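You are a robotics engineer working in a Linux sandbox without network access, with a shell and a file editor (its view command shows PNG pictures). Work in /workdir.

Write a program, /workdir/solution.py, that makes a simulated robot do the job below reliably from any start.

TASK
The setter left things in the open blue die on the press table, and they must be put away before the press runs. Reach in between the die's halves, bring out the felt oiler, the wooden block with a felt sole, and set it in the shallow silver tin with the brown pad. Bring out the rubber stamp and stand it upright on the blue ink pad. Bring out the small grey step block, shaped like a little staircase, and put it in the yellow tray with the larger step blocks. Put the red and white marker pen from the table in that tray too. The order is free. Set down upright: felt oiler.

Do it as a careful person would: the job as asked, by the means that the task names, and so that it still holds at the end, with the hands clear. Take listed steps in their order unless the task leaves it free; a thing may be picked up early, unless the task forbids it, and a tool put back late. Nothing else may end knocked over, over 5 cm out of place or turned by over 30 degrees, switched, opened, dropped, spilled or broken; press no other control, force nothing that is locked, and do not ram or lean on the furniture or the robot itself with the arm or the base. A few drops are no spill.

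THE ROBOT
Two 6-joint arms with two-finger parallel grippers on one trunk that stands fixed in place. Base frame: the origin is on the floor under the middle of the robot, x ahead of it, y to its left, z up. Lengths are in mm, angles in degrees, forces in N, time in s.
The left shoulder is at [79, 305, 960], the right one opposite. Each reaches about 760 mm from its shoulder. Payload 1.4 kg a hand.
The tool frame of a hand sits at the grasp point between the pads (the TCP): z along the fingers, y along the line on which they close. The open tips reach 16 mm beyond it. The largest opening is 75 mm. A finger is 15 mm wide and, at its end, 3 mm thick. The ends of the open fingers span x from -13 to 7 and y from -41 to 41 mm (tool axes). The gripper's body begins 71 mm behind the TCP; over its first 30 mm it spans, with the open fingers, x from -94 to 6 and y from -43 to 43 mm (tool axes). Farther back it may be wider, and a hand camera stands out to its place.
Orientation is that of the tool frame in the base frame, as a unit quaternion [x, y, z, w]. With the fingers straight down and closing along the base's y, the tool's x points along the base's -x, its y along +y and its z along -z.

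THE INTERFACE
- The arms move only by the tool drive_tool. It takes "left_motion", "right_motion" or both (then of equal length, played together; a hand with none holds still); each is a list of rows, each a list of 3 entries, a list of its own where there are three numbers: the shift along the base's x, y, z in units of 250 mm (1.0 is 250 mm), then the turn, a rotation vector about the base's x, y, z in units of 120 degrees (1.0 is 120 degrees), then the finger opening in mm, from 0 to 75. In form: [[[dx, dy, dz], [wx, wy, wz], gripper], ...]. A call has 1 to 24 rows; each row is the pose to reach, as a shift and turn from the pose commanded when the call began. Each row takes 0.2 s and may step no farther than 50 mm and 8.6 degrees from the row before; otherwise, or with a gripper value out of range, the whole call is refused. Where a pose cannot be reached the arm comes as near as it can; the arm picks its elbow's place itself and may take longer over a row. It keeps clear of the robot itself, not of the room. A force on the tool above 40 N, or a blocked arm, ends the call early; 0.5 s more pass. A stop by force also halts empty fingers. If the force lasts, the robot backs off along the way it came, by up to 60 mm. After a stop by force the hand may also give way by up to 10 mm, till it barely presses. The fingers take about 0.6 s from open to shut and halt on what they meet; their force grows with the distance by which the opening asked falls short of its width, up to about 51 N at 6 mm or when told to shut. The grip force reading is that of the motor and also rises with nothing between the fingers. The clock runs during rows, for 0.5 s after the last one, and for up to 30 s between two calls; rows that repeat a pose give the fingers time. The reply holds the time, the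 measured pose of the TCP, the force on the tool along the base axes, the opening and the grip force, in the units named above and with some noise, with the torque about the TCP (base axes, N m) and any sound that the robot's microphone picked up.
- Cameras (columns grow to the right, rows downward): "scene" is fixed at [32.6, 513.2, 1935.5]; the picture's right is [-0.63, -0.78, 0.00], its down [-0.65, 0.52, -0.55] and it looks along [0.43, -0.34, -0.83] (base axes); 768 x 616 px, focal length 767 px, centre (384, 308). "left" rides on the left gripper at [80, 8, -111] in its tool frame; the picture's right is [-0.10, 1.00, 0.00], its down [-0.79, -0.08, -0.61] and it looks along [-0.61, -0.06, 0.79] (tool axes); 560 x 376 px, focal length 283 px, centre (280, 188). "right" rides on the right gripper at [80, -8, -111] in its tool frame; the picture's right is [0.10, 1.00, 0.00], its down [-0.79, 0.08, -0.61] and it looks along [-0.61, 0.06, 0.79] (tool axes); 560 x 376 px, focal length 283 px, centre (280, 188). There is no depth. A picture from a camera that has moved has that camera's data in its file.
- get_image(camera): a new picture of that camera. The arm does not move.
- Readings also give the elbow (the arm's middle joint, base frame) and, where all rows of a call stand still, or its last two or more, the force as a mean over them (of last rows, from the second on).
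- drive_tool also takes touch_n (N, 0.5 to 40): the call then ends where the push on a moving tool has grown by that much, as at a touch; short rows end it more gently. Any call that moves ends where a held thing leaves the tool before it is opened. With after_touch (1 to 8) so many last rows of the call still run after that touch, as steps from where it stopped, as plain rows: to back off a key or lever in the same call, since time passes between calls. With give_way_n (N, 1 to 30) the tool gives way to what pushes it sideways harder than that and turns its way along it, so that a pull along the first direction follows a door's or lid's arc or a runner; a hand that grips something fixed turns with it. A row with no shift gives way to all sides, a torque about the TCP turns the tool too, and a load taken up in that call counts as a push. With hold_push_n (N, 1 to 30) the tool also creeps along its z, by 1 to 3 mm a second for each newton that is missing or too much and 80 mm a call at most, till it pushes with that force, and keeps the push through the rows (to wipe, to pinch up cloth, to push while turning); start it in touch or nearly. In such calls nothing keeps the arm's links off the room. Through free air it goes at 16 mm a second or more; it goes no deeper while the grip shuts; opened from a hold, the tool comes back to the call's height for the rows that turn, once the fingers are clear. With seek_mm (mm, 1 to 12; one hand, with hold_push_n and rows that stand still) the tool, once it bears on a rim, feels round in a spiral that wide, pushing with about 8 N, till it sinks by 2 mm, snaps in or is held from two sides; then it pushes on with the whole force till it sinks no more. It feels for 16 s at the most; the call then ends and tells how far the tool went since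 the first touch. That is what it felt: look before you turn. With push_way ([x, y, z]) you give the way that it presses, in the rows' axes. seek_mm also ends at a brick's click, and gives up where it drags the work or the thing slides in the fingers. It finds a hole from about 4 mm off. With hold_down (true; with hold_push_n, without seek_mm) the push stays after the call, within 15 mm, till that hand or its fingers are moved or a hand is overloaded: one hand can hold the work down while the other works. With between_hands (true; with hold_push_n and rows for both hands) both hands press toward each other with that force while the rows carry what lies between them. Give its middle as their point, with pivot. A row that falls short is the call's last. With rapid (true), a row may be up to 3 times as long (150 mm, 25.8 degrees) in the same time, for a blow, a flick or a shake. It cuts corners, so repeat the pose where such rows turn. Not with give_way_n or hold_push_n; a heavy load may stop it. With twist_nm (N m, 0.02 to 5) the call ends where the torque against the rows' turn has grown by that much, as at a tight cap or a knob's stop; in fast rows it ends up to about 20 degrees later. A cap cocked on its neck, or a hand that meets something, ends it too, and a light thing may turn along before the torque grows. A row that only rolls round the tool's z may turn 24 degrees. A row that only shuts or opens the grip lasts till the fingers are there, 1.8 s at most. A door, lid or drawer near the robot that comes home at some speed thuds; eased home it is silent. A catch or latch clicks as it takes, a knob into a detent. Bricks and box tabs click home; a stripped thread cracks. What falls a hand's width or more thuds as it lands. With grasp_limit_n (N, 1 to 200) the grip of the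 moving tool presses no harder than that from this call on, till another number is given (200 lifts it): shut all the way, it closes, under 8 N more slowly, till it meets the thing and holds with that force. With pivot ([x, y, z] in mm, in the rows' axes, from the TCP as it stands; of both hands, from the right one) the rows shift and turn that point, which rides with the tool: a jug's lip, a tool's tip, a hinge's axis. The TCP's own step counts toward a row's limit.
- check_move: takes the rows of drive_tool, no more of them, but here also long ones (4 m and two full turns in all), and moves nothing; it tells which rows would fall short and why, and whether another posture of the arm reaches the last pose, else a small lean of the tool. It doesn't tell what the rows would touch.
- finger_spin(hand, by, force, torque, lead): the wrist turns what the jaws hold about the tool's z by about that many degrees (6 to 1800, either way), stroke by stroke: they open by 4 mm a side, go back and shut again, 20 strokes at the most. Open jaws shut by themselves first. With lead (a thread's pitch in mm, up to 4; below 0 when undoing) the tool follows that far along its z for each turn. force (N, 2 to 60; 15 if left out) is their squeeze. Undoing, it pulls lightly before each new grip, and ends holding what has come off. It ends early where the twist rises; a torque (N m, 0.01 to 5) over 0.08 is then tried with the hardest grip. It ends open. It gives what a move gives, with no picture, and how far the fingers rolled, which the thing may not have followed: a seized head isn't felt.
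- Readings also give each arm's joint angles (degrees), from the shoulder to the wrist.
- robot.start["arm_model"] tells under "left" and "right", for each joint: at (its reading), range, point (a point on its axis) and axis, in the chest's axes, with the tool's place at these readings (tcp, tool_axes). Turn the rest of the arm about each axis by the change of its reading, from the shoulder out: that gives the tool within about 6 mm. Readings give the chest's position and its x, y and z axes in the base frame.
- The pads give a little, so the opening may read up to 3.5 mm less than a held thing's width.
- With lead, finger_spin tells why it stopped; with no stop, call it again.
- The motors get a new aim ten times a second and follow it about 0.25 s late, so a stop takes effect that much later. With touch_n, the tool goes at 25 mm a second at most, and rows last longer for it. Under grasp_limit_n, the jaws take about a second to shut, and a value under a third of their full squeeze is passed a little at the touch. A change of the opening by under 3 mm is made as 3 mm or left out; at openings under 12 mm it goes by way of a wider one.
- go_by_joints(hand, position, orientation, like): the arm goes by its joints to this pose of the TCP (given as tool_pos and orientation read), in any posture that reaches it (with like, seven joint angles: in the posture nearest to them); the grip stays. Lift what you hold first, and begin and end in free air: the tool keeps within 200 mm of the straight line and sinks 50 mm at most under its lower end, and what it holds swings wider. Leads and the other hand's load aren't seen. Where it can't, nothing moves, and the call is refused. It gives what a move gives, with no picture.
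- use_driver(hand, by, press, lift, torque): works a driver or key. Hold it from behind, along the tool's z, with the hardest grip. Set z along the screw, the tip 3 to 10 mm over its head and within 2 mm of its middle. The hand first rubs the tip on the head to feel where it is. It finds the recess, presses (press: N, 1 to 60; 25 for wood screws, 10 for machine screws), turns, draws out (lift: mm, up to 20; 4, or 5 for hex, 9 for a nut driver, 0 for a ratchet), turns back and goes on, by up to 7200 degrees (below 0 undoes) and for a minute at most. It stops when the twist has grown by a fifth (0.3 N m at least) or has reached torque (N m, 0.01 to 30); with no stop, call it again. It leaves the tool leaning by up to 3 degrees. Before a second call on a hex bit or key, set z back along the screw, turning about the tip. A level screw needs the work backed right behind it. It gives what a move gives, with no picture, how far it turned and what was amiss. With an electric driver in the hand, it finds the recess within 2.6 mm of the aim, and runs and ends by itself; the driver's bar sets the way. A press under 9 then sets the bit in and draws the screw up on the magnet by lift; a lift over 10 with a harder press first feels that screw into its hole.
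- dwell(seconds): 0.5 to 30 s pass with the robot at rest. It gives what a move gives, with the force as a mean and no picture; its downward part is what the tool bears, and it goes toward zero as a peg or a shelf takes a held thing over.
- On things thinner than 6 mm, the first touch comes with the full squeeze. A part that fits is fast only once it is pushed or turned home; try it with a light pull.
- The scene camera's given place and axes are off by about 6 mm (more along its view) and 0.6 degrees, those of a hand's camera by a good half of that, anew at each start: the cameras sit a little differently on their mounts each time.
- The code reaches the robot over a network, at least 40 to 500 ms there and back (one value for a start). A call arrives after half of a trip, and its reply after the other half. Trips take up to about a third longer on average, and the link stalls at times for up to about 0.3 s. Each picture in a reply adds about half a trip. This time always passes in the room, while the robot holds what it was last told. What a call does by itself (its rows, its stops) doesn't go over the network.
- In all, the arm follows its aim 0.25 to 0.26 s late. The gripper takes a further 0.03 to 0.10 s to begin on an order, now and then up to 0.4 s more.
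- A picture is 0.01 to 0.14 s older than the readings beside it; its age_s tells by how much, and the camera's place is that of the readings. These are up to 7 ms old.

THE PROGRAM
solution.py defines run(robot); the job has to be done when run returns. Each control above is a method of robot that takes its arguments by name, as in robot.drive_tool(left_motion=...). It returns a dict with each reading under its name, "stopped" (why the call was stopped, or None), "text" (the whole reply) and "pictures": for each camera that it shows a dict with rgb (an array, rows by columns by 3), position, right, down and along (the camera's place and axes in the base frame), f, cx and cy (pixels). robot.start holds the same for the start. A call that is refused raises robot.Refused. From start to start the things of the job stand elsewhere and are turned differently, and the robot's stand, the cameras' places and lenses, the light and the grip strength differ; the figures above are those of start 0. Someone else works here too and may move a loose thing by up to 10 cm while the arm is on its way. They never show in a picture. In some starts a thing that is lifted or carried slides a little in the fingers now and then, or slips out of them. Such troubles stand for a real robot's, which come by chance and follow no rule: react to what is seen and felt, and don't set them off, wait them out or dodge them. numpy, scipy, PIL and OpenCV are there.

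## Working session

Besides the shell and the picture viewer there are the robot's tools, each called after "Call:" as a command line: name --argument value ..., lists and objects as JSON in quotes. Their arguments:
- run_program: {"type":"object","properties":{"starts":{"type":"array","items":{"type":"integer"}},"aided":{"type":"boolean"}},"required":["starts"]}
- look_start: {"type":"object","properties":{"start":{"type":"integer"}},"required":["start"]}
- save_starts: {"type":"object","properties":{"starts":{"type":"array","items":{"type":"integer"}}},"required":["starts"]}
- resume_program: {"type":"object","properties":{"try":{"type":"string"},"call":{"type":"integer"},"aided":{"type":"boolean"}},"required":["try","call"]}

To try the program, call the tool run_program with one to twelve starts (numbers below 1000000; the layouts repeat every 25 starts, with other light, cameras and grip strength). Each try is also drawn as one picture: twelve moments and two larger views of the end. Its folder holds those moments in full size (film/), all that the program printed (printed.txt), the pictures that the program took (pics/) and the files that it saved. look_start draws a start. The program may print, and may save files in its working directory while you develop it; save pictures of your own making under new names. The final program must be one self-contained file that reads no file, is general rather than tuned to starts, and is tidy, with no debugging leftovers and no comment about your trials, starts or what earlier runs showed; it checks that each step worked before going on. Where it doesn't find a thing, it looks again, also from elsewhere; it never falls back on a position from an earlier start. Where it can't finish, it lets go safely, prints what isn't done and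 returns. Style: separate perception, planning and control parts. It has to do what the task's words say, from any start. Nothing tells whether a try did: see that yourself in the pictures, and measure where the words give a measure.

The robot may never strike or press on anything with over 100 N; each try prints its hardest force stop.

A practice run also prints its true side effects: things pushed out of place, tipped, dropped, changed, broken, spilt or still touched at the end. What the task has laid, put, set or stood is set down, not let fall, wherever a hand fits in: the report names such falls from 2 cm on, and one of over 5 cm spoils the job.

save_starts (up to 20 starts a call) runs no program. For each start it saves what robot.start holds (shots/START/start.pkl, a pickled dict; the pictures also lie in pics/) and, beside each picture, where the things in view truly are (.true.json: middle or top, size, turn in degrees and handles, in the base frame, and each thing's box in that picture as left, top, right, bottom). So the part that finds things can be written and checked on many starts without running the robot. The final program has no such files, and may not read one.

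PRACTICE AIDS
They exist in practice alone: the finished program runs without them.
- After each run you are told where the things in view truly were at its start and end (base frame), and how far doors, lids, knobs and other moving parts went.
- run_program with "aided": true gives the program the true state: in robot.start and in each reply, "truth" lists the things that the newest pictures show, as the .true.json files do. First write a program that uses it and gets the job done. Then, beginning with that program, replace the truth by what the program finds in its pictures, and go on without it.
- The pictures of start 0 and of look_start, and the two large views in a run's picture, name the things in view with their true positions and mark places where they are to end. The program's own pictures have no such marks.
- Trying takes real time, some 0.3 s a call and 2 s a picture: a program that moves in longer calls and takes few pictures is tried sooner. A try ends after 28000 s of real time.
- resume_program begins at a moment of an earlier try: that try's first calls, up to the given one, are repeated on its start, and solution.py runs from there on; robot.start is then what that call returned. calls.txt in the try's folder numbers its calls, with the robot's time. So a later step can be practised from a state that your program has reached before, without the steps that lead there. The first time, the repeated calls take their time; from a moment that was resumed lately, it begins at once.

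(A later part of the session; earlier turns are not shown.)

```bash
cd /workdir; cat src/00_head.py src/10_geometry.py src/20_models.py
```

```text
import contextlib
import heapq
import itertools
from collections import namedtuple

import cv2
import numpy as np
from scipy.linalg import block_diag
from scipy.spatial import ConvexHull
from scipy.spatial.transform import Rotation

# ----------------------------------------------------------------------------
# Geometry: poses, convex solids and the bodies made of them (mm, degrees)
# ----------------------------------------------------------------------------

AHEAD, LEFT, UP = np.eye(3)
LAYERS = ("edge cosine", "edge sine", "tan", "yellow", "red", "blue", "teal",
          "grey", "white", "black", "busy", "plain")


def turn(vector):
    """The rotation matrix of a rotation vector."""
    return cv2.Rodrigues(np.radians(np.asarray(vector, float)))[0]


def turn_vector(matrix):
    """The rotation vector of a rotation matrix."""
    return np.degrees(Rotation.from_matrix(np.array(matrix)).as_rotvec())


def turns(axis, angles):
    """The rotation matrices for many angles about one axis."""
    cross = np.cross(np.eye(3), axis)
    angles = np.radians(angles)[..., None, None]
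    return np.eye(3) + np.sin(angles) * cross + (1 - np.cos(angles)) * (cross @ cross)


def angle_about(axis, start, end):
    """The turn about the axis that brings the direction start to end."""
    flat = (start * end).sum(-1) - (start @ axis) * (end @ axis)
    return np.degrees(np.arctan2(np.cross(start, end) @ axis, flat))


def rotated(matrices, vectors):
    return (matrices @ vectors[..., None])[..., 0]


def about_z(angle):
    return turns(UP, angle)


def unit(vector):
    return vector / np.maximum(np.linalg.norm(vector, axis=-1, keepdims=True), 1e-9)


def heading(vector):
    return float(np.degrees(np.arctan2(vector[1], vector[0])))


def wrapped(angle, period=360.0):
    return (angle + period / 2) % period - period / 2


def ramp(value, low, high):
    return np.clip((value - low) / (high - low), 0, 1)


def grid(*axes):
    """All combinations of the given values, one in each row."""
    return np.stack(np.meshgrid(*axes, indexing="ij"), -1).reshape(-1, len(axes)).astype(float)


class Pose:
    """A place p and an orientation R, or whole arrays of them."""

    def __init__(self, p=(0, 0, 0), R=np.eye(3)):
        p, R = np.asarray(p, float), np.asarray(R, float)
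        many = np.broadcast_shapes(p.shape[:-1], R.shape[:-2])
        self.p, self.R = np.broadcast_to(p, many + (3,)), np.broadcast_to(R, many + (3, 3))

    @staticmethod
    def joined(poses):
        return Pose(np.vstack([pose.p.reshape(-1, 3) for pose in poses]),
                    np.vstack([pose.R.reshape(-1, 3, 3) for pose in poses]))

    def __len__(self):
        return len(self.p)

    def __getitem__(self, index):
        return Pose(self.p[index], self.R[index])

    def __matmul__(self, other):
        return Pose(self.p + rotated(self.R, other.p), self.R @ other.R)

    def inverse(self):
        back = self.R.swapaxes(-1, -2)
        return Pose(-rotated(back, self.p), back)

    def outward(self, points):
        points = np.asarray(points, float)
        if points.ndim == 1:
            return rotated(self.R, points) + self.p
        return points @ self.R.swapaxes(-1, -2) + self.p[..., None, :]

    def inward(self, points):
        return (np.asarray(points, float) - self.p) @ self.R

    def shifted(self, shift):
        return Pose(self.p + shift, self.R)

    def offset(self, other):
        """The shift and the turn that lead from this pose to the other."""
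        return other.p - self.p, turn_vector(other.R @ self.R.T)

    def apart(self, other):
        """The distance and the angle between this pose and the other."""
        return tuple(np.linalg.norm(part, axis=-1) for part in self.offset(other))


class Solid:
    """A convex part with the name of its paint (None: it is not looked for)."""

    def __init__(self, points, paint=None, creases=False):
        points = np.asarray(points, float)
        hull = ConvexHull(points)
        self.points, self.paint, self.creases = points[hull.vertices], paint, creases
        self.low, self.high = points.min(0), points.max(0)
        self.middle = (self.low + self.high) / 2
        self.radius = np.linalg.norm(self.points - self.middle, axis=1).max()
        planes = np.unique(hull.equations.round(5) + 0.0, axis=0).astype(np.float32)
        self.normals, self.offsets = planes[:, :3].copy(), planes[:, 3:].copy()
        ends, sides = [], []
        for face, (corners, neighbours) in enumerate(zip(hull.simplices, hull.neighbors)):
            for k, other in enumerate(neighbours):
                pair = hull.equations[[face, other], :3]
                if other > face and pair[0] @ pair[1] < 0.9999:
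                    ends.append(points[np.delete(corners, k)])
                    sides.append(pair)
        self.edge_ends, self.edge_sides = np.array(ends), np.array(sides)

    def distance(self, points):
        """A lower bound of each point's distance from the solid; below 0 inside it."""
        return (self.normals @ points.T + self.offsets).max(0)

    def entry(self, eye, points, swell=0.0):
        """The share of the way from the eye to each point at which the solid is met."""
        start = self.normals @ eye[:, None] + self.offsets - swell
        rate = self.normals @ (points - eye).T
        rate[np.abs(rate) < 1e-9] = 1e-9
        share = -start / rate
        enter = np.where(rate < 0, share, 0.0).max(0).clip(0)
        leave = np.where(rate > 0, share, np.inf).min(0)
        return np.where(enter < leave, enter, np.inf)


def box(x, y, z, paint=None, bevel=0.0, creases=False):
    """A box between the given limits, with rounded edges if bevel is given."""
    low, high = np.sort(np.array([x, y, z], float), axis=1).T
    signs = grid((-1, 1), (-1, 1), (-1, 1))
    corners = (low + high) / 2 + signs * ((high - low) / 2 - bevel)
    if bevel:
        ways = unit(grid((0, 1), (0, 1), (0, 1))[1:])
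        corners = (corners[:, None] + bevel * signs[:, None] * ways).reshape(-1, 3)
    return Solid(corners, paint, creases)


def lathe(profile, paint=None, at=(0, 0, 0), axis=2, sides=16):
    """A solid of revolution from (place along the axis, radius) pairs."""
    angles = np.arange(sides) * 2 * np.pi / sides
    points = np.array([(r * np.cos(a), r * np.sin(a), h) for h, r in profile for a in angles])
    return Solid(np.roll(points, (axis + 1) % 3, axis=1) + at, paint)


def walls(foot, top, height, thickness, paint, corner):
    """The walls and corner posts of an open box; foot and top are its outer half sizes."""
    spans = np.c_[np.subtract(foot, corner + 1), np.add(top, 1)]
    solids = [box(x * spans[0], y * spans[1], np.add(height, (-1, 1))) for x, y in grid((-1, 1), (-1, 1))]
    for axis, sign in itertools.product((0, 1), (-1, 1)):
        points = []
        for half, z in ((foot, height[0]), (top, height[1])):
            for inset, end in itertools.product((0, thickness), (-1, 1)):
                point = [0, 0, z]
                point[axis] = sign * (half[axis] - inset)
                point[1 - axis] = end * (half[1 - axis] - corner)
                points.append(point)
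        solids.append(Solid(points, paint))
    return solids


class Shape:
    """A rigid set of solids, with points spread along the edges of the painted ones."""

    def __init__(self, name, solids, spacing=2.0):
        self.name, self.solids = name, solids
        self.corners = np.vstack([solid.points for solid in solids])
        self.middle = (self.corners.min(0) + self.corners.max(0)) / 2
        self.radius = np.linalg.norm(self.corners - self.middle, axis=1).max()
        marks = []
        for solid in (solid for solid in solids if solid.paint):
            for (start, end), sides in zip(solid.edge_ends, solid.edge_sides):
                count = max(1, round(np.linalg.norm(end - start) / spacing))
                marks += [(start + (k + 0.5) / count * (end - start), unit(end - start), sides,
                           solid.middle, LAYERS.index(solid.paint), solid.creases) for k in range(count)]
        if marks:
            columns = [np.array(column) for column in zip(*marks)]
            self.points, self.tangents, self.sides, self.cores, self.layers, self.creases = columns
            self.seams = self._find_seams()

    def _find_seams(self):
        """Which points of edges lie where two solids meet flush; they keep their outer side only."""
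        def inside(first, second):
            probes = self.points + first * self.sides[:, 0] + second * self.sides[:, 1]
            return np.any([solid.distance(probes) < 0 for solid in self.solids], axis=0)

        seams = self.creases & (inside(0.4, -0.4) | inside(-0.4, 0.4)) & ~inside(0.4, 0.4)
        self.sides[seams] = self.sides[seams, inside(0.4, -0.4)[seams].astype(int)][:, None]
        return seams


class Body:
    """A shape at a pose."""

    def __init__(self, shape, pose):
        self.shape, self.pose = shape, pose

    @property
    def middle(self):
        return self.pose.outward(self.shape.middle)

    @property
    def corners(self):
        return self.pose.outward(self.shape.corners)

    @property
    def cores(self):
        return self.pose.outward([solid.middle for solid in self.shape.solids])

    def distance(self, points, beyond=60.0):
        """How far each point is from the body, up to the given limit."""
        def box_distance(low, high):
            return np.maximum(np.float32(low)[:, None] - local, local - np.float32(high)[:, None]).max(0)

        gaps = np.full(len(points), beyond, np.float32)
        local = np.float32(self.pose.R.T) @ np.float32(points).T - np.float32(self.pose.p @ self.pose.R)[:, None]
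        near = np.flatnonzero(box_distance(self.shape.corners.min(0), self.shape.corners.max(0)) < beyond)
        if len(near):
            local, least = np.take(local, near, axis=1), gaps[near]
            low, high = local.min(1) - beyond, local.max(1) + beyond
            for solid in self.shape.solids:
                if (solid.low < high).all() and (solid.high > low).all():
                    close = np.flatnonzero(box_distance(solid.low, solid.high) < least)
                    least[close] = np.minimum(least[close], solid.distance(np.take(local, close, axis=1).T))
            gaps[near] = least
        return gaps

    def entry(self, eye, points, swell=0.0):
        """The share of the way from the eye to each point at which the body is met."""
        eye, points = self.pose.inward(eye), self.pose.inward(points)
        ways = unit(points - eye)
        shares = np.full(len(points), np.inf)
        for solid in self.shape.solids:
            offset = solid.middle - eye
            near = offset @ offset - (ways @ offset) ** 2 < (solid.radius + 2 * abs(swell)) ** 2
            if near.any():
                shares[near] = np.minimum(shares[near], solid.entry(eye, points[near], swell))
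        return shares


# ----------------------------------------------------------------------------
# Models: the shapes of the press, the loose things and the hand
# ----------------------------------------------------------------------------

TABLE_HEIGHT = 900.0
TABLE_EDGE = -303.0
DIE_HEIGHT = 210.0
SLOTS = (-780, -592, -404, -214, 152, 340, 528, 716)
SLOT_WIDTH = 28.0
FULL_OPENING = 75.0


def press_shape():
    """The press; its origin is on the table, under the front face of the die."""
    solids = [
        box((TABLE_EDGE, 700), (-1100, 1100), (-600, 0)),
        box((TABLE_EDGE, TABLE_EDGE + 0.5), (-800, 800), (-0.5, 0), "plain"),
        box((TABLE_EDGE - 35, TABLE_EDGE), (-1100, 1100), (-600, -60)),
        box((-12, 480), (-360, 300), (0, 20)),
        box((5, 455), (-178, 210), (20, 120)),
        box((0, 460), (-250, 250), (120, 159), "teal", creases=True),
        box((55.5, 405), (-183, 183), (159, DIE_HEIGHT), "plain", creases=True),
        box((108, 356), (-64, 64), (388, 447.5), "plain", creases=True),
        box((0, 460), (-250, 250), (448, 486), "teal", creases=True),
        box((-72, 600), (-600, 600), (486, 1000)),
        box((-5, 60), (280, 465), (0, 75)),
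    ]
    solids += [box((TABLE_EDGE + 2, -15), (y - SLOT_WIDTH / 2, y + SLOT_WIDTH / 2), (-1, 0.2),
                   "black") for y in SLOTS]
    for side in (-1, 1):
        solids += [
            box((5, 56), (side * 67, side * 140), (159, 208.3), "teal", creases=True),
            box((108, 356), (side * 64, side * 130.5), (388, 447.5), "teal", creases=True),
            lathe([(159, 26), (197, 26), (208, 17)], "plain", (34.5, side * 207.5, 0)),
            lathe([(349, 16.4), (400, 16.4), (448, 14)], "plain", (35, side * 207.5, 0)),
            lathe([(349, 15), (400, 15), (448, 13)], "plain", (425, side * 207.5, 0)),
            box((81, 92), (side * 143, side * 153), (210, 220)),
        ]
    return Shape("press", solids, spacing=4.0)


def stand_shape():
    """The robot's own base plate and its camera pole."""
    return Shape("stand", [box((-120, 150), (-430, 430), (800, 893)),
                           box((-160, 10), (-50, 50), (893, 1600))])


def hand_shape(gap, mirror):
    """What the hand's camera sees of its gripper; mirror is 1 on the left, -1 on the right."""
    solids = [box((-94, 6), (-46, 46), (-101, -70)),
              box((-4, 6), (mirror * (gap / 2 - 36), mirror * (gap / 2 + 24)), (-72, -63))]
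    tip = [(6, 0, 16), (6, 2, 15), (-1, 0, 16), (-1, 2, 15)]
    knee = [(9, 0, -12), (6, 8, -12), (-21, 0, -12), (-21, 8, -12)]
    root = [(15, 0, -66), (6, 25, -50), (6, 25, -66), (-58, 0, -66), (-58, 25, -66)]
    solids += [Solid((np.array(part) + (0, gap / 2, 0)) * (1, side, 1))
               for side in (-1, 1) for part in (tip + knee, knee + root)]
    return Shape("hand", solids)


# the edges of the open left gripper that its camera sees
FINGER_LINES = np.array([
    [(-3.6, -36.5, 11.7), (-44.2, -36.5, -46.0)], [(-4.6, 36.3, 12.6), (-40.2, 37.5, -31.1)],
    [(6.5, -40.0, 14.4), (5.2, -46.1, -12.4)], [(5.6, 40.1, 13.8), (5.6, 44.1, -8.9)],
    [(5.3, -46.9, -14.3), (5.8, -61.0, -49.0)], [(5.4, 45.1, -12.4), (5.9, 58.3, -45.0)],
    [(5.1, -37.7, 9.5), (5.2, -42.4, -60.4)], [(5.3, 38.9, 9.6), (5.4, 40.9, -60.4)],
    [(5.6, -63.0, -61.2), (-12.0, -59.8, -67.7)], [(5.8, 6.5, -63.5), (5.5, 26.3, -63.3)],
])


def hand_balls(gap):
    """Balls (x, y, z, radius) that fill the hand and its camera, in the tool frame."""
    rows = ((14, 2, -3), (5, 2.5, -12), (-5, 3.5, -24), (-17, 5, -38),
            (-30, 7, -52), (-44, 10, -70), (-59, 12, -82))
    balls = [(x, side * (gap / 2 + r), z, r) for z, r, far in rows for side in (-1, 1)
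             for x in np.linspace(7 - r, far, 2 + int(-far / 22))]
    balls += [(x, y, -90, 21) for x in (-14, -44, -74) for y in (-26, 0, 26)]
    balls += [(-44, 0, z, 31) for z in (-125, -165)]
    balls += [(x, 0, -120, 12) for x in (0, 20, 40, 60)]
    return np.array(balls + [(88, side * 8, -122, 22) for side in (-1, 1)], float)


def stairs(length, height, paint):
    tread, rise = length / 6, height / 5
    return [box((k * tread - length / 2, length / 2), (-16, 16), (k * rise, (k + 1) * rise),
                paint, creases=True) for k in range(5)]


def pinches(point, axis, step=5.0):
    """Tool poses at a point that close along the axis, from all the way round."""
    axis = unit(np.array(axis, float))
    ahead = unit(np.cross(axis, np.cross(-UP, axis)))
    first = np.array([np.c_[np.cross(way, ahead), way, ahead] for way in (axis, -axis)])
    return Pose.joined([Pose(point, turns(axis, np.arange(0, 360, step)) @ R) for R in first])


def side_pinches(point, axis):
    """Finely graded, shallow grips from the side, for a thing at the end of the arm's reach."""
    poses = pinches(point, axis, 2.5)
    return poses[np.abs(poses.R[:, 2, 2]) < 0.2] @ Pose((0, 0, -5))


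def low_pinches(along, lean, radius, opening):
    """Grips across a rod that lies along x, with the lower fingertip just on the table."""
    poses = pinches((along, 0, radius), turns(AHEAD, lean)[1])
    poses = poses[poses.R[:, 2, 2] < -0.75]
    tips = hand_balls(opening)[:8]
    sunk = (tips[:, 3] - poses.outward(tips[:, :3])[..., 2]).max(1) + 1
    return poses.shifted((sunk / poses.R[:, 2, 2])[:, None] * poses.R[..., 2])


class Kind(Shape):
    """A loose thing: its shape, the ways it can lie and the ways it can be gripped.

    key is the paint, if any, that gives its first solid away. soles are the directions that
    can point down, each with the turn after which the thing looks the same again.
    grips are tool poses, each set with the width there and a cost; play is how much
    wider the fingers open to take it.
    """

    def __init__(self, name, solids, key, soles, grips=(), play=36.0, squeeze=40.0):
        super().__init__(name, solids)
        self.key, self.play, self.squeeze = key, play, squeeze
        self.rests = [(self.resting_on(sole), period) for sole, period in soles]
        skin = np.vstack([self.corners, self.points])
        self.skin = skin[np.unique(skin // 9, axis=0, return_index=True)[1]]
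        if grips:
            grips = [(poses[self.fitting(poses, width)], width, cost) for poses, width, cost in grips]
            self.grips = Pose.joined([grip[0] for grip in grips])
            self.widths, self.grip_costs = (
                np.concatenate([[grip[k]] * len(grip[0]) for grip in grips]) for k in (1, 2))

    def opening(self, width):
        return min(FULL_OPENING, width + self.play)

    def fitting(self, poses, width):
        """Which tool poses keep the open hand clear of the thing itself."""
        balls = hand_balls(self.opening(width))
        gaps = Body(self, Pose()).distance(poses.outward(balls[:, :3]).reshape(-1, 3))
        return (gaps.reshape(len(poses), -1) - balls[:, 3]).min(1) > 3

    def resting_on(self, sole):
        """The pose in which the thing lies on the origin with that direction down."""
        sole = unit(np.array(sole, float))
        axis = unit(np.cross(sole, -UP)) if abs(sole[2]) < 1 else AHEAD
        R = turns(axis, np.degrees(np.arccos(-sole[2])))
        return Pose([*-(R @ self.middle)[:2], -(self.corners @ R[2]).min()], R)


DOWN = (0, 0, -1)
PRESS = press_shape()
STAND = Body(stand_shape(), Pose())
OILER = Kind(
    "felt oiler",
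    [box((-30, 30), (-22.5, 22.5), (0, 18.3), "tan", 3),
     box((-30, 30), (-22.5, 22.5), (18.3, 46), "tan", 4)],
    "tan", [(DOWN, 180), ((0, 1, 0), 360), ((1, 0, 0), 360), ((0, 0, 1), 180)],
    [grip for axis, width, cost in ((AHEAD, 60, 2), (LEFT, 45, 0)) for grip in (
        (pinches((0, 0, 30), axis), width, cost), (side_pinches((0, 0, 33), axis), width, cost + 2))])
STAMP = Kind(
    "rubber stamp",
    [lathe([(32, 6), (55, 15.4), (62, 16.5), (68, 15.3), (74, 10.5), (77.5, 3)], "tan"),
     lathe([(12, 8.6), (42, 7.2)], "tan"),
     box((-30.5, 30.5), (-15.5, 15.5), (4, 16), "tan", creases=True),
     box((-29, 29), (-14, 14), (0, 6), "plain")],
    "tan", [(DOWN, 180), ((0, 1, 0), 360), ((1, 0, 0.31), 360)],
    [(pinches((0, 0, 58), about_z(angle)[0]), 32, 0) for angle in range(0, 180, 15)]
    + [(side_pinches((0, 0, 61), about_z(angle)[0]), 32, 2) for angle in range(0, 180, 5)])
BLOCK = Kind(
    "small step block", stairs(51, 34, "plain"), None,
    [(DOWN, 360), ((0, 1, 0), 360), ((0, -1, 0), 360), ((1, 0, 0), 360), ((-0.8, 0, 1), 360)],
    [(pinches((8.5, across, 24), (1, 0, 0), 3), 34, 3 + abs(across) / 3) for across in (-7, 0, 7)]
    + [(pinches((8, 0, 18), (0, 1, 0)), 32, 0)], squeeze=200.0)
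PEN = Kind(
    "marker pen",
    [lathe([(20, 10), (64, 10), (67.5, 8)], "red", (0, 0, 9), axis=0),
     lathe([(-60, 9), (20, 9)], "white", (0, 0, 9), axis=0),
     lathe([(-67.5, 8.5), (-60, 8.5)], "red", (0, 0, 9), axis=0)],
    "red", [(DOWN, 360)],
    [(low_pinches(along, lean, 9, 38), 18, (lean / 10) ** 2 + abs(along) / 10)
     for lean in range(-30, 31, 5) for along in (-30, -15, 0, 15, 30)],
    play=20.0, squeeze=30.0)
TIN = Kind(
    "oil tin",
    [box((-56.4, 56.4), (-40.8, 40.8), (0, 10.5), "tan"),
     *walls((60, 45), (60, 45), (0, 16), 2, "plain", 8)],
    "tan", [(DOWN, 180)])
INK_PAD = Kind(
    "ink pad",
    [box((-48, 48), (-29, 29), (13, 14), "blue"),
     box((-55, 55), (-36, 36), (0, 13), "plain"),
     box((-55, 55), (37, 108), (0, 9), "plain")],
    "blue", [(DOWN, 360)])
TRAY = Kind(
    "yellow tray",
    [box((-76, 76), (-106, 106), (0, 4)),
     *walls((77, 107), (80, 110), (0, 75), 4, "yellow", 10)],
    "yellow", [(DOWN, 180)])
LARGE_BLOCK = Kind("large step block", stairs(60, 40, "grey"), "grey", [(DOWN, 360)])
CARRIED = (BLOCK, PEN, OILER, STAMP)
LOOSE = (TRAY, INK_PAD, TIN, PEN, OILER, STAMP, BLOCK)
```

```bash
cd /workdir; cat src/30_kinematics.py src/40_perception.py
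```

```text
# ----------------------------------------------------------------------------
# Kinematics of one arm
# ----------------------------------------------------------------------------

JOINTS = [0, 1, 3, 4, 5, 6]


class Linkage:
    """An arm with an upright first joint, three parallel ones and a two-joint wrist."""

    def __init__(self, model, chest):
        self.zero = np.array(model["at"])[JOINTS]
        self.low, self.high = np.array(model["range"])[JOINTS].T
        self.points = chest.outward(np.array(model["point"])[JOINTS])
        self.axes = unit(np.array(model["axis"])[JOINTS] @ chest.R.T)
        tool_axes = Rotation.from_matrix(np.array(model["tool_axes"]).T).as_matrix()
        self.tool = chest @ Pose(model["tcp"], tool_axes)
        self.wrist = self.points[4] + self.axes[4] * ((self.points[5] - self.points[4]) @ self.axes[4])

    def links(self, joints):
        """How each link has moved from where it is at the model's readings."""
        motions, motion = [], Pose()
        for k, (point, axis) in enumerate(zip(self.points, self.axes)):
            R = turns(axis, joints[..., k] - self.zero[k])
            motion = motion @ Pose(point - R @ point, R)
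            motions.append(motion)
        return motions

    def forward(self, joints):
        return self.links(joints)[-1] @ self.tool

    def balls(self, joints, hand):
        """The middles and radii of balls that fill the arm, with those of its hand."""
        _, shoulder, elbow, knuckle, motor, _ = self.points
        parts = [(1, np.linspace(shoulder, elbow, 6), 42), (2, np.linspace(elbow, knuckle, 6), 42),
                 (3, [motor + k * unit(motor - self.wrist) for k in (8, 40)], 35),
                 (5, self.tool.outward(hand[:, :3]), hand[:, 3])]
        links = self.links(joints)
        return (np.concatenate([links[k].outward(middles) for k, middles, _ in parts], axis=-2),
                np.concatenate([np.broadcast_to(radii, len(middles)) for _, middles, radii in parts]))

    def twists(self, joints, point):
        """The shift of a point of the tool, and its turn, for a degree of each joint."""
        links = self.links(joints)
        axes = np.array([link.R @ axis for link, axis in zip(links, self.axes)])
        origins = np.array([link.outward(origin) for link, origin in zip(links, self.points)])
        return np.c_[np.radians(np.cross(axes, point - origins)), axes]

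    def inverse(self, poses):
        """The joint angles for tool poses, elbow up; NaN where they are out of reach."""
        base, shoulder, elbow, knuckle = self.points[:4]
        upright, hinge, _, _, swing, roll = self.axes
        motion = poses @ self.tool.inverse()
        wrist = motion.outward(self.wrist) - base
        first = angle_about(upright, self.wrist - base, wrist)
        undo = turns(upright, -first)
        R, wrist = undo @ motion.R, rotated(undo, wrist) + base

        along, across = hinge @ roll, hinge @ np.cross(swing, roll)
        aside = (R @ roll) @ hinge / np.hypot(along, across)
        fifth = np.degrees(np.arcsin(aside.clip(-1, 1)) * np.sign(across) - np.arctan(along / across))
        pitch = angle_about(hinge, turns(swing, fifth) @ roll, R @ roll)
        sixth = angle_about(roll, hinge @ R, turns(swing, -fifth) @ hinge)

        span = wrist - turns(hinge, pitch) @ (self.wrist - knuckle) - shoulder
        upper, fore = elbow - shoulder, knuckle - elbow
        cosine = ((span ** 2).sum(-1) - upper @ upper - fore @ fore) / (
            2 * np.linalg.norm(upper) * np.linalg.norm(fore))
        bend = np.degrees(np.arccos(np.where(np.abs(cosine) < 1, cosine, np.nan)))
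        third = bend - angle_about(hinge, upper, fore)
        second = angle_about(hinge, upper + turns(hinge, third) @ fore, span)
        change = np.stack([first, second, third, pitch - second - third, fifth, sixth], -1)
        middle = (self.low + self.high) / 2
        return middle + wrapped(self.zero + change - middle)


# ----------------------------------------------------------------------------
# Perception: laying the models' outlines over the pictures
# ----------------------------------------------------------------------------

# hue, the saturations over which the paint fades in and out, and its width
HUES = {
    "tan": (70, (0.10, 0.22), (0.62, 0.80), 0.08),
    "yellow": (80, (0.42, 0.65), (3, 4), 0.18),
    "red": (32, (0.20, 0.40), (3, 4), 0.15),
    "blue": (246, (0.18, 0.33), (3, 4), 0.08),
    "teal": (217, (0.08, 0.20), (0.45, 0.60), 0.07),
}
CHROMA = np.float32([[1, -1, 0], [1, 1, -2]]).T / np.float32([2, 6]) ** 0.5
BLURS = (6.0, 3.0, 1.5)


def blurred(image, sigma):
    return cv2.GaussianBlur(image, (0, 0), sigma)


class Guess:
    """A pose with the ways in which it may be off.

    Each twist is a shift and a turn; value tells how much of each is applied.
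    """

    def __init__(self, pose, twists=(), covariance=()):
        self.start, self.twists = pose, np.reshape(twists, (-1, 6))
        self.covariance = np.reshape(covariance, (len(self.twists),) * 2)
        self.value = np.zeros(len(self.twists))

    @staticmethod
    def around(pose, spreads, axes=np.eye(3)):
        """Free along and about the given axes, by the six spreads that are not 0."""
        spreads = np.array(spreads, float)
        free = spreads > 0
        return Guess(pose, np.kron(np.eye(2), axes.T)[free], np.diag(spreads[free] ** 2))

    @property
    def pose(self):
        twist = self.value @ self.twists
        return Pose(self.start.p + twist[:3], turn(twist[3:]) @ self.start.R)

    def motion(self, points):
        """How the points move with each freedom: points by 3 by freedoms."""
        arms = np.radians(points - self.pose.p)[:, None]
        return (self.twists[:, :3] + np.cross(self.twists[:, 3:], arms)).swapaxes(1, 2)


class Picture:
    """An image with its camera, its edges and a likelihood map for each paint."""

    def __init__(self, shot):
        self.f, self.centre = shot["f"], np.array([shot["cx"], shot["cy"]]) - 0.5
        self.size = np.array(shot["rgb"].shape[1::-1])
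        self.camera = Pose(shot["position"], np.array([shot[k] for k in ("right", "down", "along")]).T)
        self.blind = np.zeros(self.size[::-1], np.uint8)
        logs = blurred(np.log(shot["rgb"].astype(np.float32) + 8), 0.7)
        light, chroma = logs.mean(2), logs @ CHROMA
        some = chroma[::4, ::4].reshape(-1, 2)
        chroma -= np.median(some[np.argsort((some ** 2).sum(1))[:len(some) // 2]], axis=0)
        self.tones = np.dstack([light, 1.5 * chroma])
        self.glare = cv2.erode(light, np.ones((2, 2), np.uint8)) > 5.3
        self.layers = self._layers(light, blurred(chroma, 0.8))
        self._soft = {}

    def _layers(self, light, chroma):
        dx, dy = (cv2.Sobel(self.tones, -1, *order, scale=1 / 8) for order in ((1, 0), (0, 1)))
        xx, yy, xy = (dx * dx).sum(2), (dy * dy).sum(2), (dx * dy).sum(2)
        self.grain = max(0.012, 1.5 * np.median(xx + yy) ** 0.5)
        power = xx + yy + self.grain ** 2
        layers = [(xx - yy) / power, 2 * xy / power]
        for hue, rise, fall, width in HUES.values():
            along, off = np.moveaxis(chroma @ about_z(hue)[:2, :2].astype(np.float32), 2, 0)
            layers.append(ramp(along, *rise) * (1 - ramp(along, *fall))
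                          * np.exp(-0.5 * (off / width) ** 2))
        grey = 1 - ramp(np.linalg.norm(chroma, axis=2), 0.2, 0.45)
        small = cv2.resize(light, None, fx=0.125, fy=0.125, interpolation=cv2.INTER_AREA)
        lighter = light - cv2.resize(blurred(small, 4), tuple(self.size))
        layers += [grey * (1 - ramp(light, 5.35, 5.5)), grey * ramp(lighter, 0.15, 0.5),
                   ramp(-lighter, 0.2, 0.7), np.hypot(*layers[:2]), 0 * grey]
        return np.array(layers, np.float32)

    def project(self, points):
        local = self.camera.inward(points)
        return self.centre + self.f * local[..., :2] / np.maximum(local[..., 2:], 1e-3)

    def depth(self, points):
        return self.camera.inward(points)[..., 2]

    def ray(self, pixel):
        return self.camera.R @ np.r_[(np.asarray(pixel) - self.centre) / self.f, 1]

    def shows(self, points):
        """Which points lie in the picture, outside the part that the robot covers."""
        pixels = self.project(points)
        inside = ((pixels > 3) & (pixels < self.size - 4)).all(-1) & (self.depth(points) > 30)
        column, row = pixels[inside].round().astype(int).T
        inside[inside] = self.blind[row, column] == 0
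        return inside

    def glares(self, points):
        """Which points lie in a part of the picture that is washed out."""
        column, row = self.project(points).round().clip(0, self.size - 1).astype(int).T
        return self.glare[row, column]

    def cover(self, points, margin):
        """Ignore the part of the picture that the hull of the points covers."""
        hull = cv2.convexHull(self.project(points).clip(-3000, 3000).astype(np.int32))
        cv2.fillConvexPoly(self.blind, hull, 1)
        cv2.polylines(self.blind, [hull], True, 1, 2 * margin + 1)
        self._soft = {}

    def read(self, layers, pixels, blur=0.0):
        """The values of the given layers at the pixels; 0 beyond the picture."""
        if blur not in self._soft:
            soft = self.layers * (self.blind == 0)
            soft = np.array([blurred(layer, blur) for layer in soft]) if blur else soft
            self._soft[blur] = np.pad(soft, ((0, 0), (1, 1), (1, 1))).ravel()
        width, height = self.size + 2
        column = (pixels[..., 0] + 1.5).clip(0, width - 1).astype(np.int32)
        row = (pixels[..., 1] + 1.5).clip(0, height - 1).astype(np.int32)
        return self._soft[blur][(layers * height + row) * width + column]

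    def hidden(self, points, bodies):
        hidden = np.zeros(len(points), bool)
        for body in bodies:
            rest = np.flatnonzero(~hidden)
            hidden[rest] = body.entry(self.camera.p, points[rest], -0.35) < 1
        return hidden


class Outline:
    """Points on the visible edges of a shape, in its own frame.

    cores are points on the inner side of the edges, rim tells the silhouette from
    the creases and the faint seams, and share is the part of the whole outline that is in view.
    """

    def __init__(self, guess, points, tangents, cores, paints, rim, seams=False, share=1.0):
        self.guess, self.points, self.tangents, self.cores = guess, points, tangents, cores
        self.paints, self.rim, self.share = paints, rim, share
        self.weights = 1.0 + rim - 0.6 * seams

    def __len__(self):
        return len(self.points)

    @staticmethod
    def of_shape(picture, shape, guess, screens=(), most=300):
        pose = guess.pose
        facing = (shape.sides * (pose.inward(picture.camera.p) - shape.points)[:, None]).sum(2) > 0
        rim = facing[:, 0] != facing[:, 1]
        near = picture.depth(pose.outward(shape.points)) < 1.3 * picture.f
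        chosen = np.flatnonzero(rim | (shape.creases & facing.all(1) & (near | ~shape.seams)))
        points = pose.outward(shape.points[chosen])
        own = ~picture.hidden(points, [Body(shape, pose)])
        chosen, points = chosen[own], points[own]
        seen = picture.shows(points)
        seen[seen] = ~picture.hidden(points[seen] + 3 * UP, screens)
        tops = rim & (facing & (shape.sides @ pose.R[2] > 0.999)).any(1)
        clear = seen & ~(tops[chosen] & picture.glares(points))
        chosen, pixels = chosen[clear], picture.project(points[clear])
        for cell in (2, 3, 4, 6, 8, 12, 16):
            kept = np.unique((pixels // cell) @ (1, 4096), return_index=True)[1]
            if len(kept) <= most:
                break
        chosen = chosen[kept]
        return Outline(guess, shape.points[chosen], shape.tangents[chosen], shape.cores[chosen],
                       shape.layers[chosen], rim[chosen], shape.seams[chosen],
                       seen.mean() if len(seen) else 0.0)

    @staticmethod
    def of_lines(lines, count=20):
        shares = np.linspace(0, 1, count)[:, None, None]
        points = (lines[:, 0] + shares * (lines[:, 1] - lines[:, 0])).reshape(-1, 3)
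        tangents = np.tile(unit(lines[:, 1] - lines[:, 0]), (count, 1))
        return Outline(Guess(Pose()), points, tangents, points,
                       np.full(len(points), LAYERS.index("plain")), np.zeros(len(points), bool))

    def drawn(self, picture):
        """The points in the room, their pixels, the outward normals and the cores' pixels."""
        pose = self.guess.pose
        points = pose.outward(self.points)
        pixels, cores = picture.project(points), picture.project(pose.outward(self.cores))
        normals = unit(picture.project(points + self.tangents @ pose.R.T) - pixels)[:, ::-1] * (-1, 1)
        normals[((pixels - cores) * normals).sum(1) < 0] *= -1
        return points, pixels, normals, cores

    def probes(self, picture, blur):
        """Where to read which layer, and with what weight, to tell how well it lies."""
        _, pixels, normals, cores = self.drawn(picture)
        room = ((pixels - cores) * normals).sum(1, keepdims=True)
        inside = pixels - normals * np.minimum(1 + blur, room)
        nx, ny = normals.T
        zero = np.zeros(len(self), int)
        return (np.array([zero, zero + 1, self.paints, self.paints, self.paints]),
                np.array([pixels, pixels, inside, (pixels + cores) / 2, pixels + normals * (1 + blur)]),
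                np.array([nx * nx - ny * ny, 2 * nx * ny, zero + 0.4, zero + 0.3, self.rim * -0.6]))

    def contrast(self, picture):
        """From 0 to 1: how much of the outline lies on edges."""
        if len(self) < 12:
            return 0.0
        layers, pixels, weights = self.probes(picture, 1.5)
        normals = self.drawn(picture)[2]
        edges = np.max([(picture.read(layers[:2], pixels[:2] + step * normals) * weights[:2]).sum(0)
                        for step in (-0.8, 0, 0.8)], axis=0).clip(0)
        return float(np.average(edges, weights=self.weights))

    def distinctness(self, picture, shifts):
        """For each shift of a grey thing: how well it lies on edges, rather than among them."""
        points, pixels, normals, _ = self.drawn(picture)
        layers, probes, signs = self.probes(picture, 1.5)
        layers[2:], signs = LAYERS.index("grey"), np.float32(signs)
        moves = (picture.project(points[::8] + shifts[:, None]) - pixels[::8]).repeat(8, 1)
        probes = np.float32(probes) + np.float32(moves[:, None, :len(self)])
        on, *beside = ((picture.read(layers[:2], probes[:, :2] + np.float32(step * normals), 1.0)
                        * signs[:2]).sum(1) for step in (0, -3, 3))
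        paint = (picture.read(layers[2:], probes[:, 2:], 1.0) * signs[2:]).sum(1).mean(1)
        return np.average(on - 0.35 * np.clip(beside, 0, 1).sum(0), 1, self.weights) + 0.4 * paint

    def quality(self, picture):
        """The same, less if the paints are wrong; glare or a label may hide a third of each."""
        painted = self.paints != LAYERS.index("plain")
        if not painted.any():
            return self.contrast(picture)
        layers, pixels, _ = self.probes(picture, 1.5)
        found = picture.read(layers[2:4], pixels[2:4]).mean(0)
        for paint in np.unique(self.paints):
            chosen = self.paints == paint
            found[chosen] = np.sort(found[chosen])[chosen.sum() // 3:].mean()
        return self.contrast(picture) * float(0.2 + 0.8 * ramp(found[painted].mean(), 0, 0.7))


class Fit:
    """Moves a camera and some outlines, each within its freedoms, onto a picture's edges."""

    def __init__(self, picture, camera, outlines):
        self.picture, self.camera = picture, camera
        self.outlines = [outline for outline in outlines if len(outline)]
        self.guesses = [camera] + [outline.guess for outline in self.outlines]
        self.ends = np.cumsum([len(guess.value) for guess in self.guesses])
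        self.prior = np.linalg.inv(block_diag(*[guess.covariance for guess in self.guesses]))

    @property
    def value(self):
        return np.concatenate([guess.value for guess in self.guesses])

    @value.setter
    def value(self, value):
        for guess, part in zip(self.guesses, np.split(value, self.ends[:-1])):
            guess.value = part
        self.picture.camera = self.camera.pose

    def _linearised(self):
        """Pixels, normals, pixels per mm, and how the pixels move with the freedoms."""
        picture, parts = self.picture, []
        for k, outline in enumerate(self.outlines):
            points, pixels, normals, _ = outline.drawn(picture)
            motion = np.zeros((len(points), 3, self.ends[-1]))
            motion[..., :self.ends[0]] = -self.camera.motion(points)
            motion[..., self.ends[k]:self.ends[k + 1]] = outline.guess.motion(points)
            scale, axes = picture.f / picture.depth(points), picture.camera.R.T
            lens = axes[:2] - ((pixels - picture.centre) / picture.f)[..., None] * axes[2]
            parts.append((pixels, normals, scale, scale[:, None, None] * lens @ motion))
        return [np.concatenate(column) for column in zip(*parts)]

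    def coarse(self, blurs=BLURS, most=4000):
        """Scatter trial poses over the blurred picture and keep the best; gives its score."""
        random = np.random.default_rng(0)
        start = self.value
        _, normals, _, slopes = self._linearised()
        across = (normals[..., None] * slopes).sum(1)
        sharpness = across.T @ across / len(across)
        best, earlier = start[None], self.prior
        for blur in blurs:
            layers, pixels, weights = (np.concatenate(column, axis=1) for column in zip(
                *[outline.probes(self.picture, blur) for outline in self.outlines]))
            later = self.prior + sharpness / blur ** 2
            for information in (earlier, later):
                cells = np.sqrt(np.linalg.det(later) / np.linalg.det(information))
                count = int(np.clip(12 * cells, most / 16, most))
                noise = random.normal(size=(count, len(start))) @ np.linalg.inv(
                    np.linalg.cholesky(information))
                trials = np.vstack([best, best[np.arange(count) % len(best)] + noise])
                moves = np.float32(slopes @ (trials - start).T).transpose(2, 0, 1)
                read = self.picture.read(layers, np.float32(pixels) + moves[:, None], blur)
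                scores = (read * np.float32(weights)).sum((1, 2)) / len(normals)
                scores -= 0.002 * ((trials @ self.prior) * trials).sum(1)
                best = trials[np.argsort(-scores)[:8]]
            earlier = later
        self.value = best[0]
        return scores.max()

    def _edges(self, pixels, normals, reach):
        """The likeliest edge across each outline point, and how clear it is."""
        picture, steps = self.picture, np.arange(-reach - 1, reach + 1.01, 0.5)
        line = pixels[:, None] + steps[:, None] * normals[:, None]
        tones = np.mean([cv2.remap(picture.tones, np.float32(line + side * normals[:, None, ::-1] * (-1, 1)),
                                   None, cv2.INTER_LINEAR, borderMode=cv2.BORDER_REPLICATE)
                         for side in (-1.5, 0, 1.5)], axis=0)
        slope = np.linalg.norm(tones[:, 2:] - tones[:, :-2], axis=2)
        before, peak, after = slope[:, :-2], slope[:, 1:-1], slope[:, 2:]
        steps, line = steps[2:-2], line[:, 2:-2]
        paints, rim = (np.concatenate([getattr(outline, name) for outline in self.outlines])[:, None]
                       for name in ("paints", "rim"))
        border = (picture.read(paints, line - 2 * normals[:, None])
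                  - picture.read(paints, line + 2 * normals[:, None])).clip(0) * rim
        clarity = (peak >= np.maximum(before, after)) * peak / (peak + 3 * picture.grain) * (1 + 2 * border)
        at = np.arange(len(pixels)), (clarity * np.exp(-(steps / reach) ** 2)).argmax(1)
        bend = np.minimum(before[at] - 2 * peak[at] + after[at], -1e-6)
        offsets = steps[at[1]] + (0.25 * (before[at] - after[at]) / bend).clip(-0.5, 0.5)
        return pixels + offsets[:, None] * normals, clarity[at]

    def fine(self, reaches=(5, 4, 3, 2)):
        """Pull the outlines onto the nearest edges; gives the covariance that is left."""
        for reach in reaches:
            edges, clarity = self._edges(*self._linearised()[:2], reach)
            for _ in range(2):
                pixels, normals, scale, slopes = self._linearised()
                misses = ((edges - pixels) * normals).sum(1)
                across = (normals[..., None] * slopes).sum(1)
                weights = clarity / (1 + (3 * misses / reach) ** 2) / (4 + 2 * scale ** 2)
                information = self.prior + across.T @ (across * weights[:, None])
                self.value = self.value + np.linalg.solve(
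                    information, across.T @ (weights * misses) - self.prior @ self.value)
        return np.linalg.inv(information)
```

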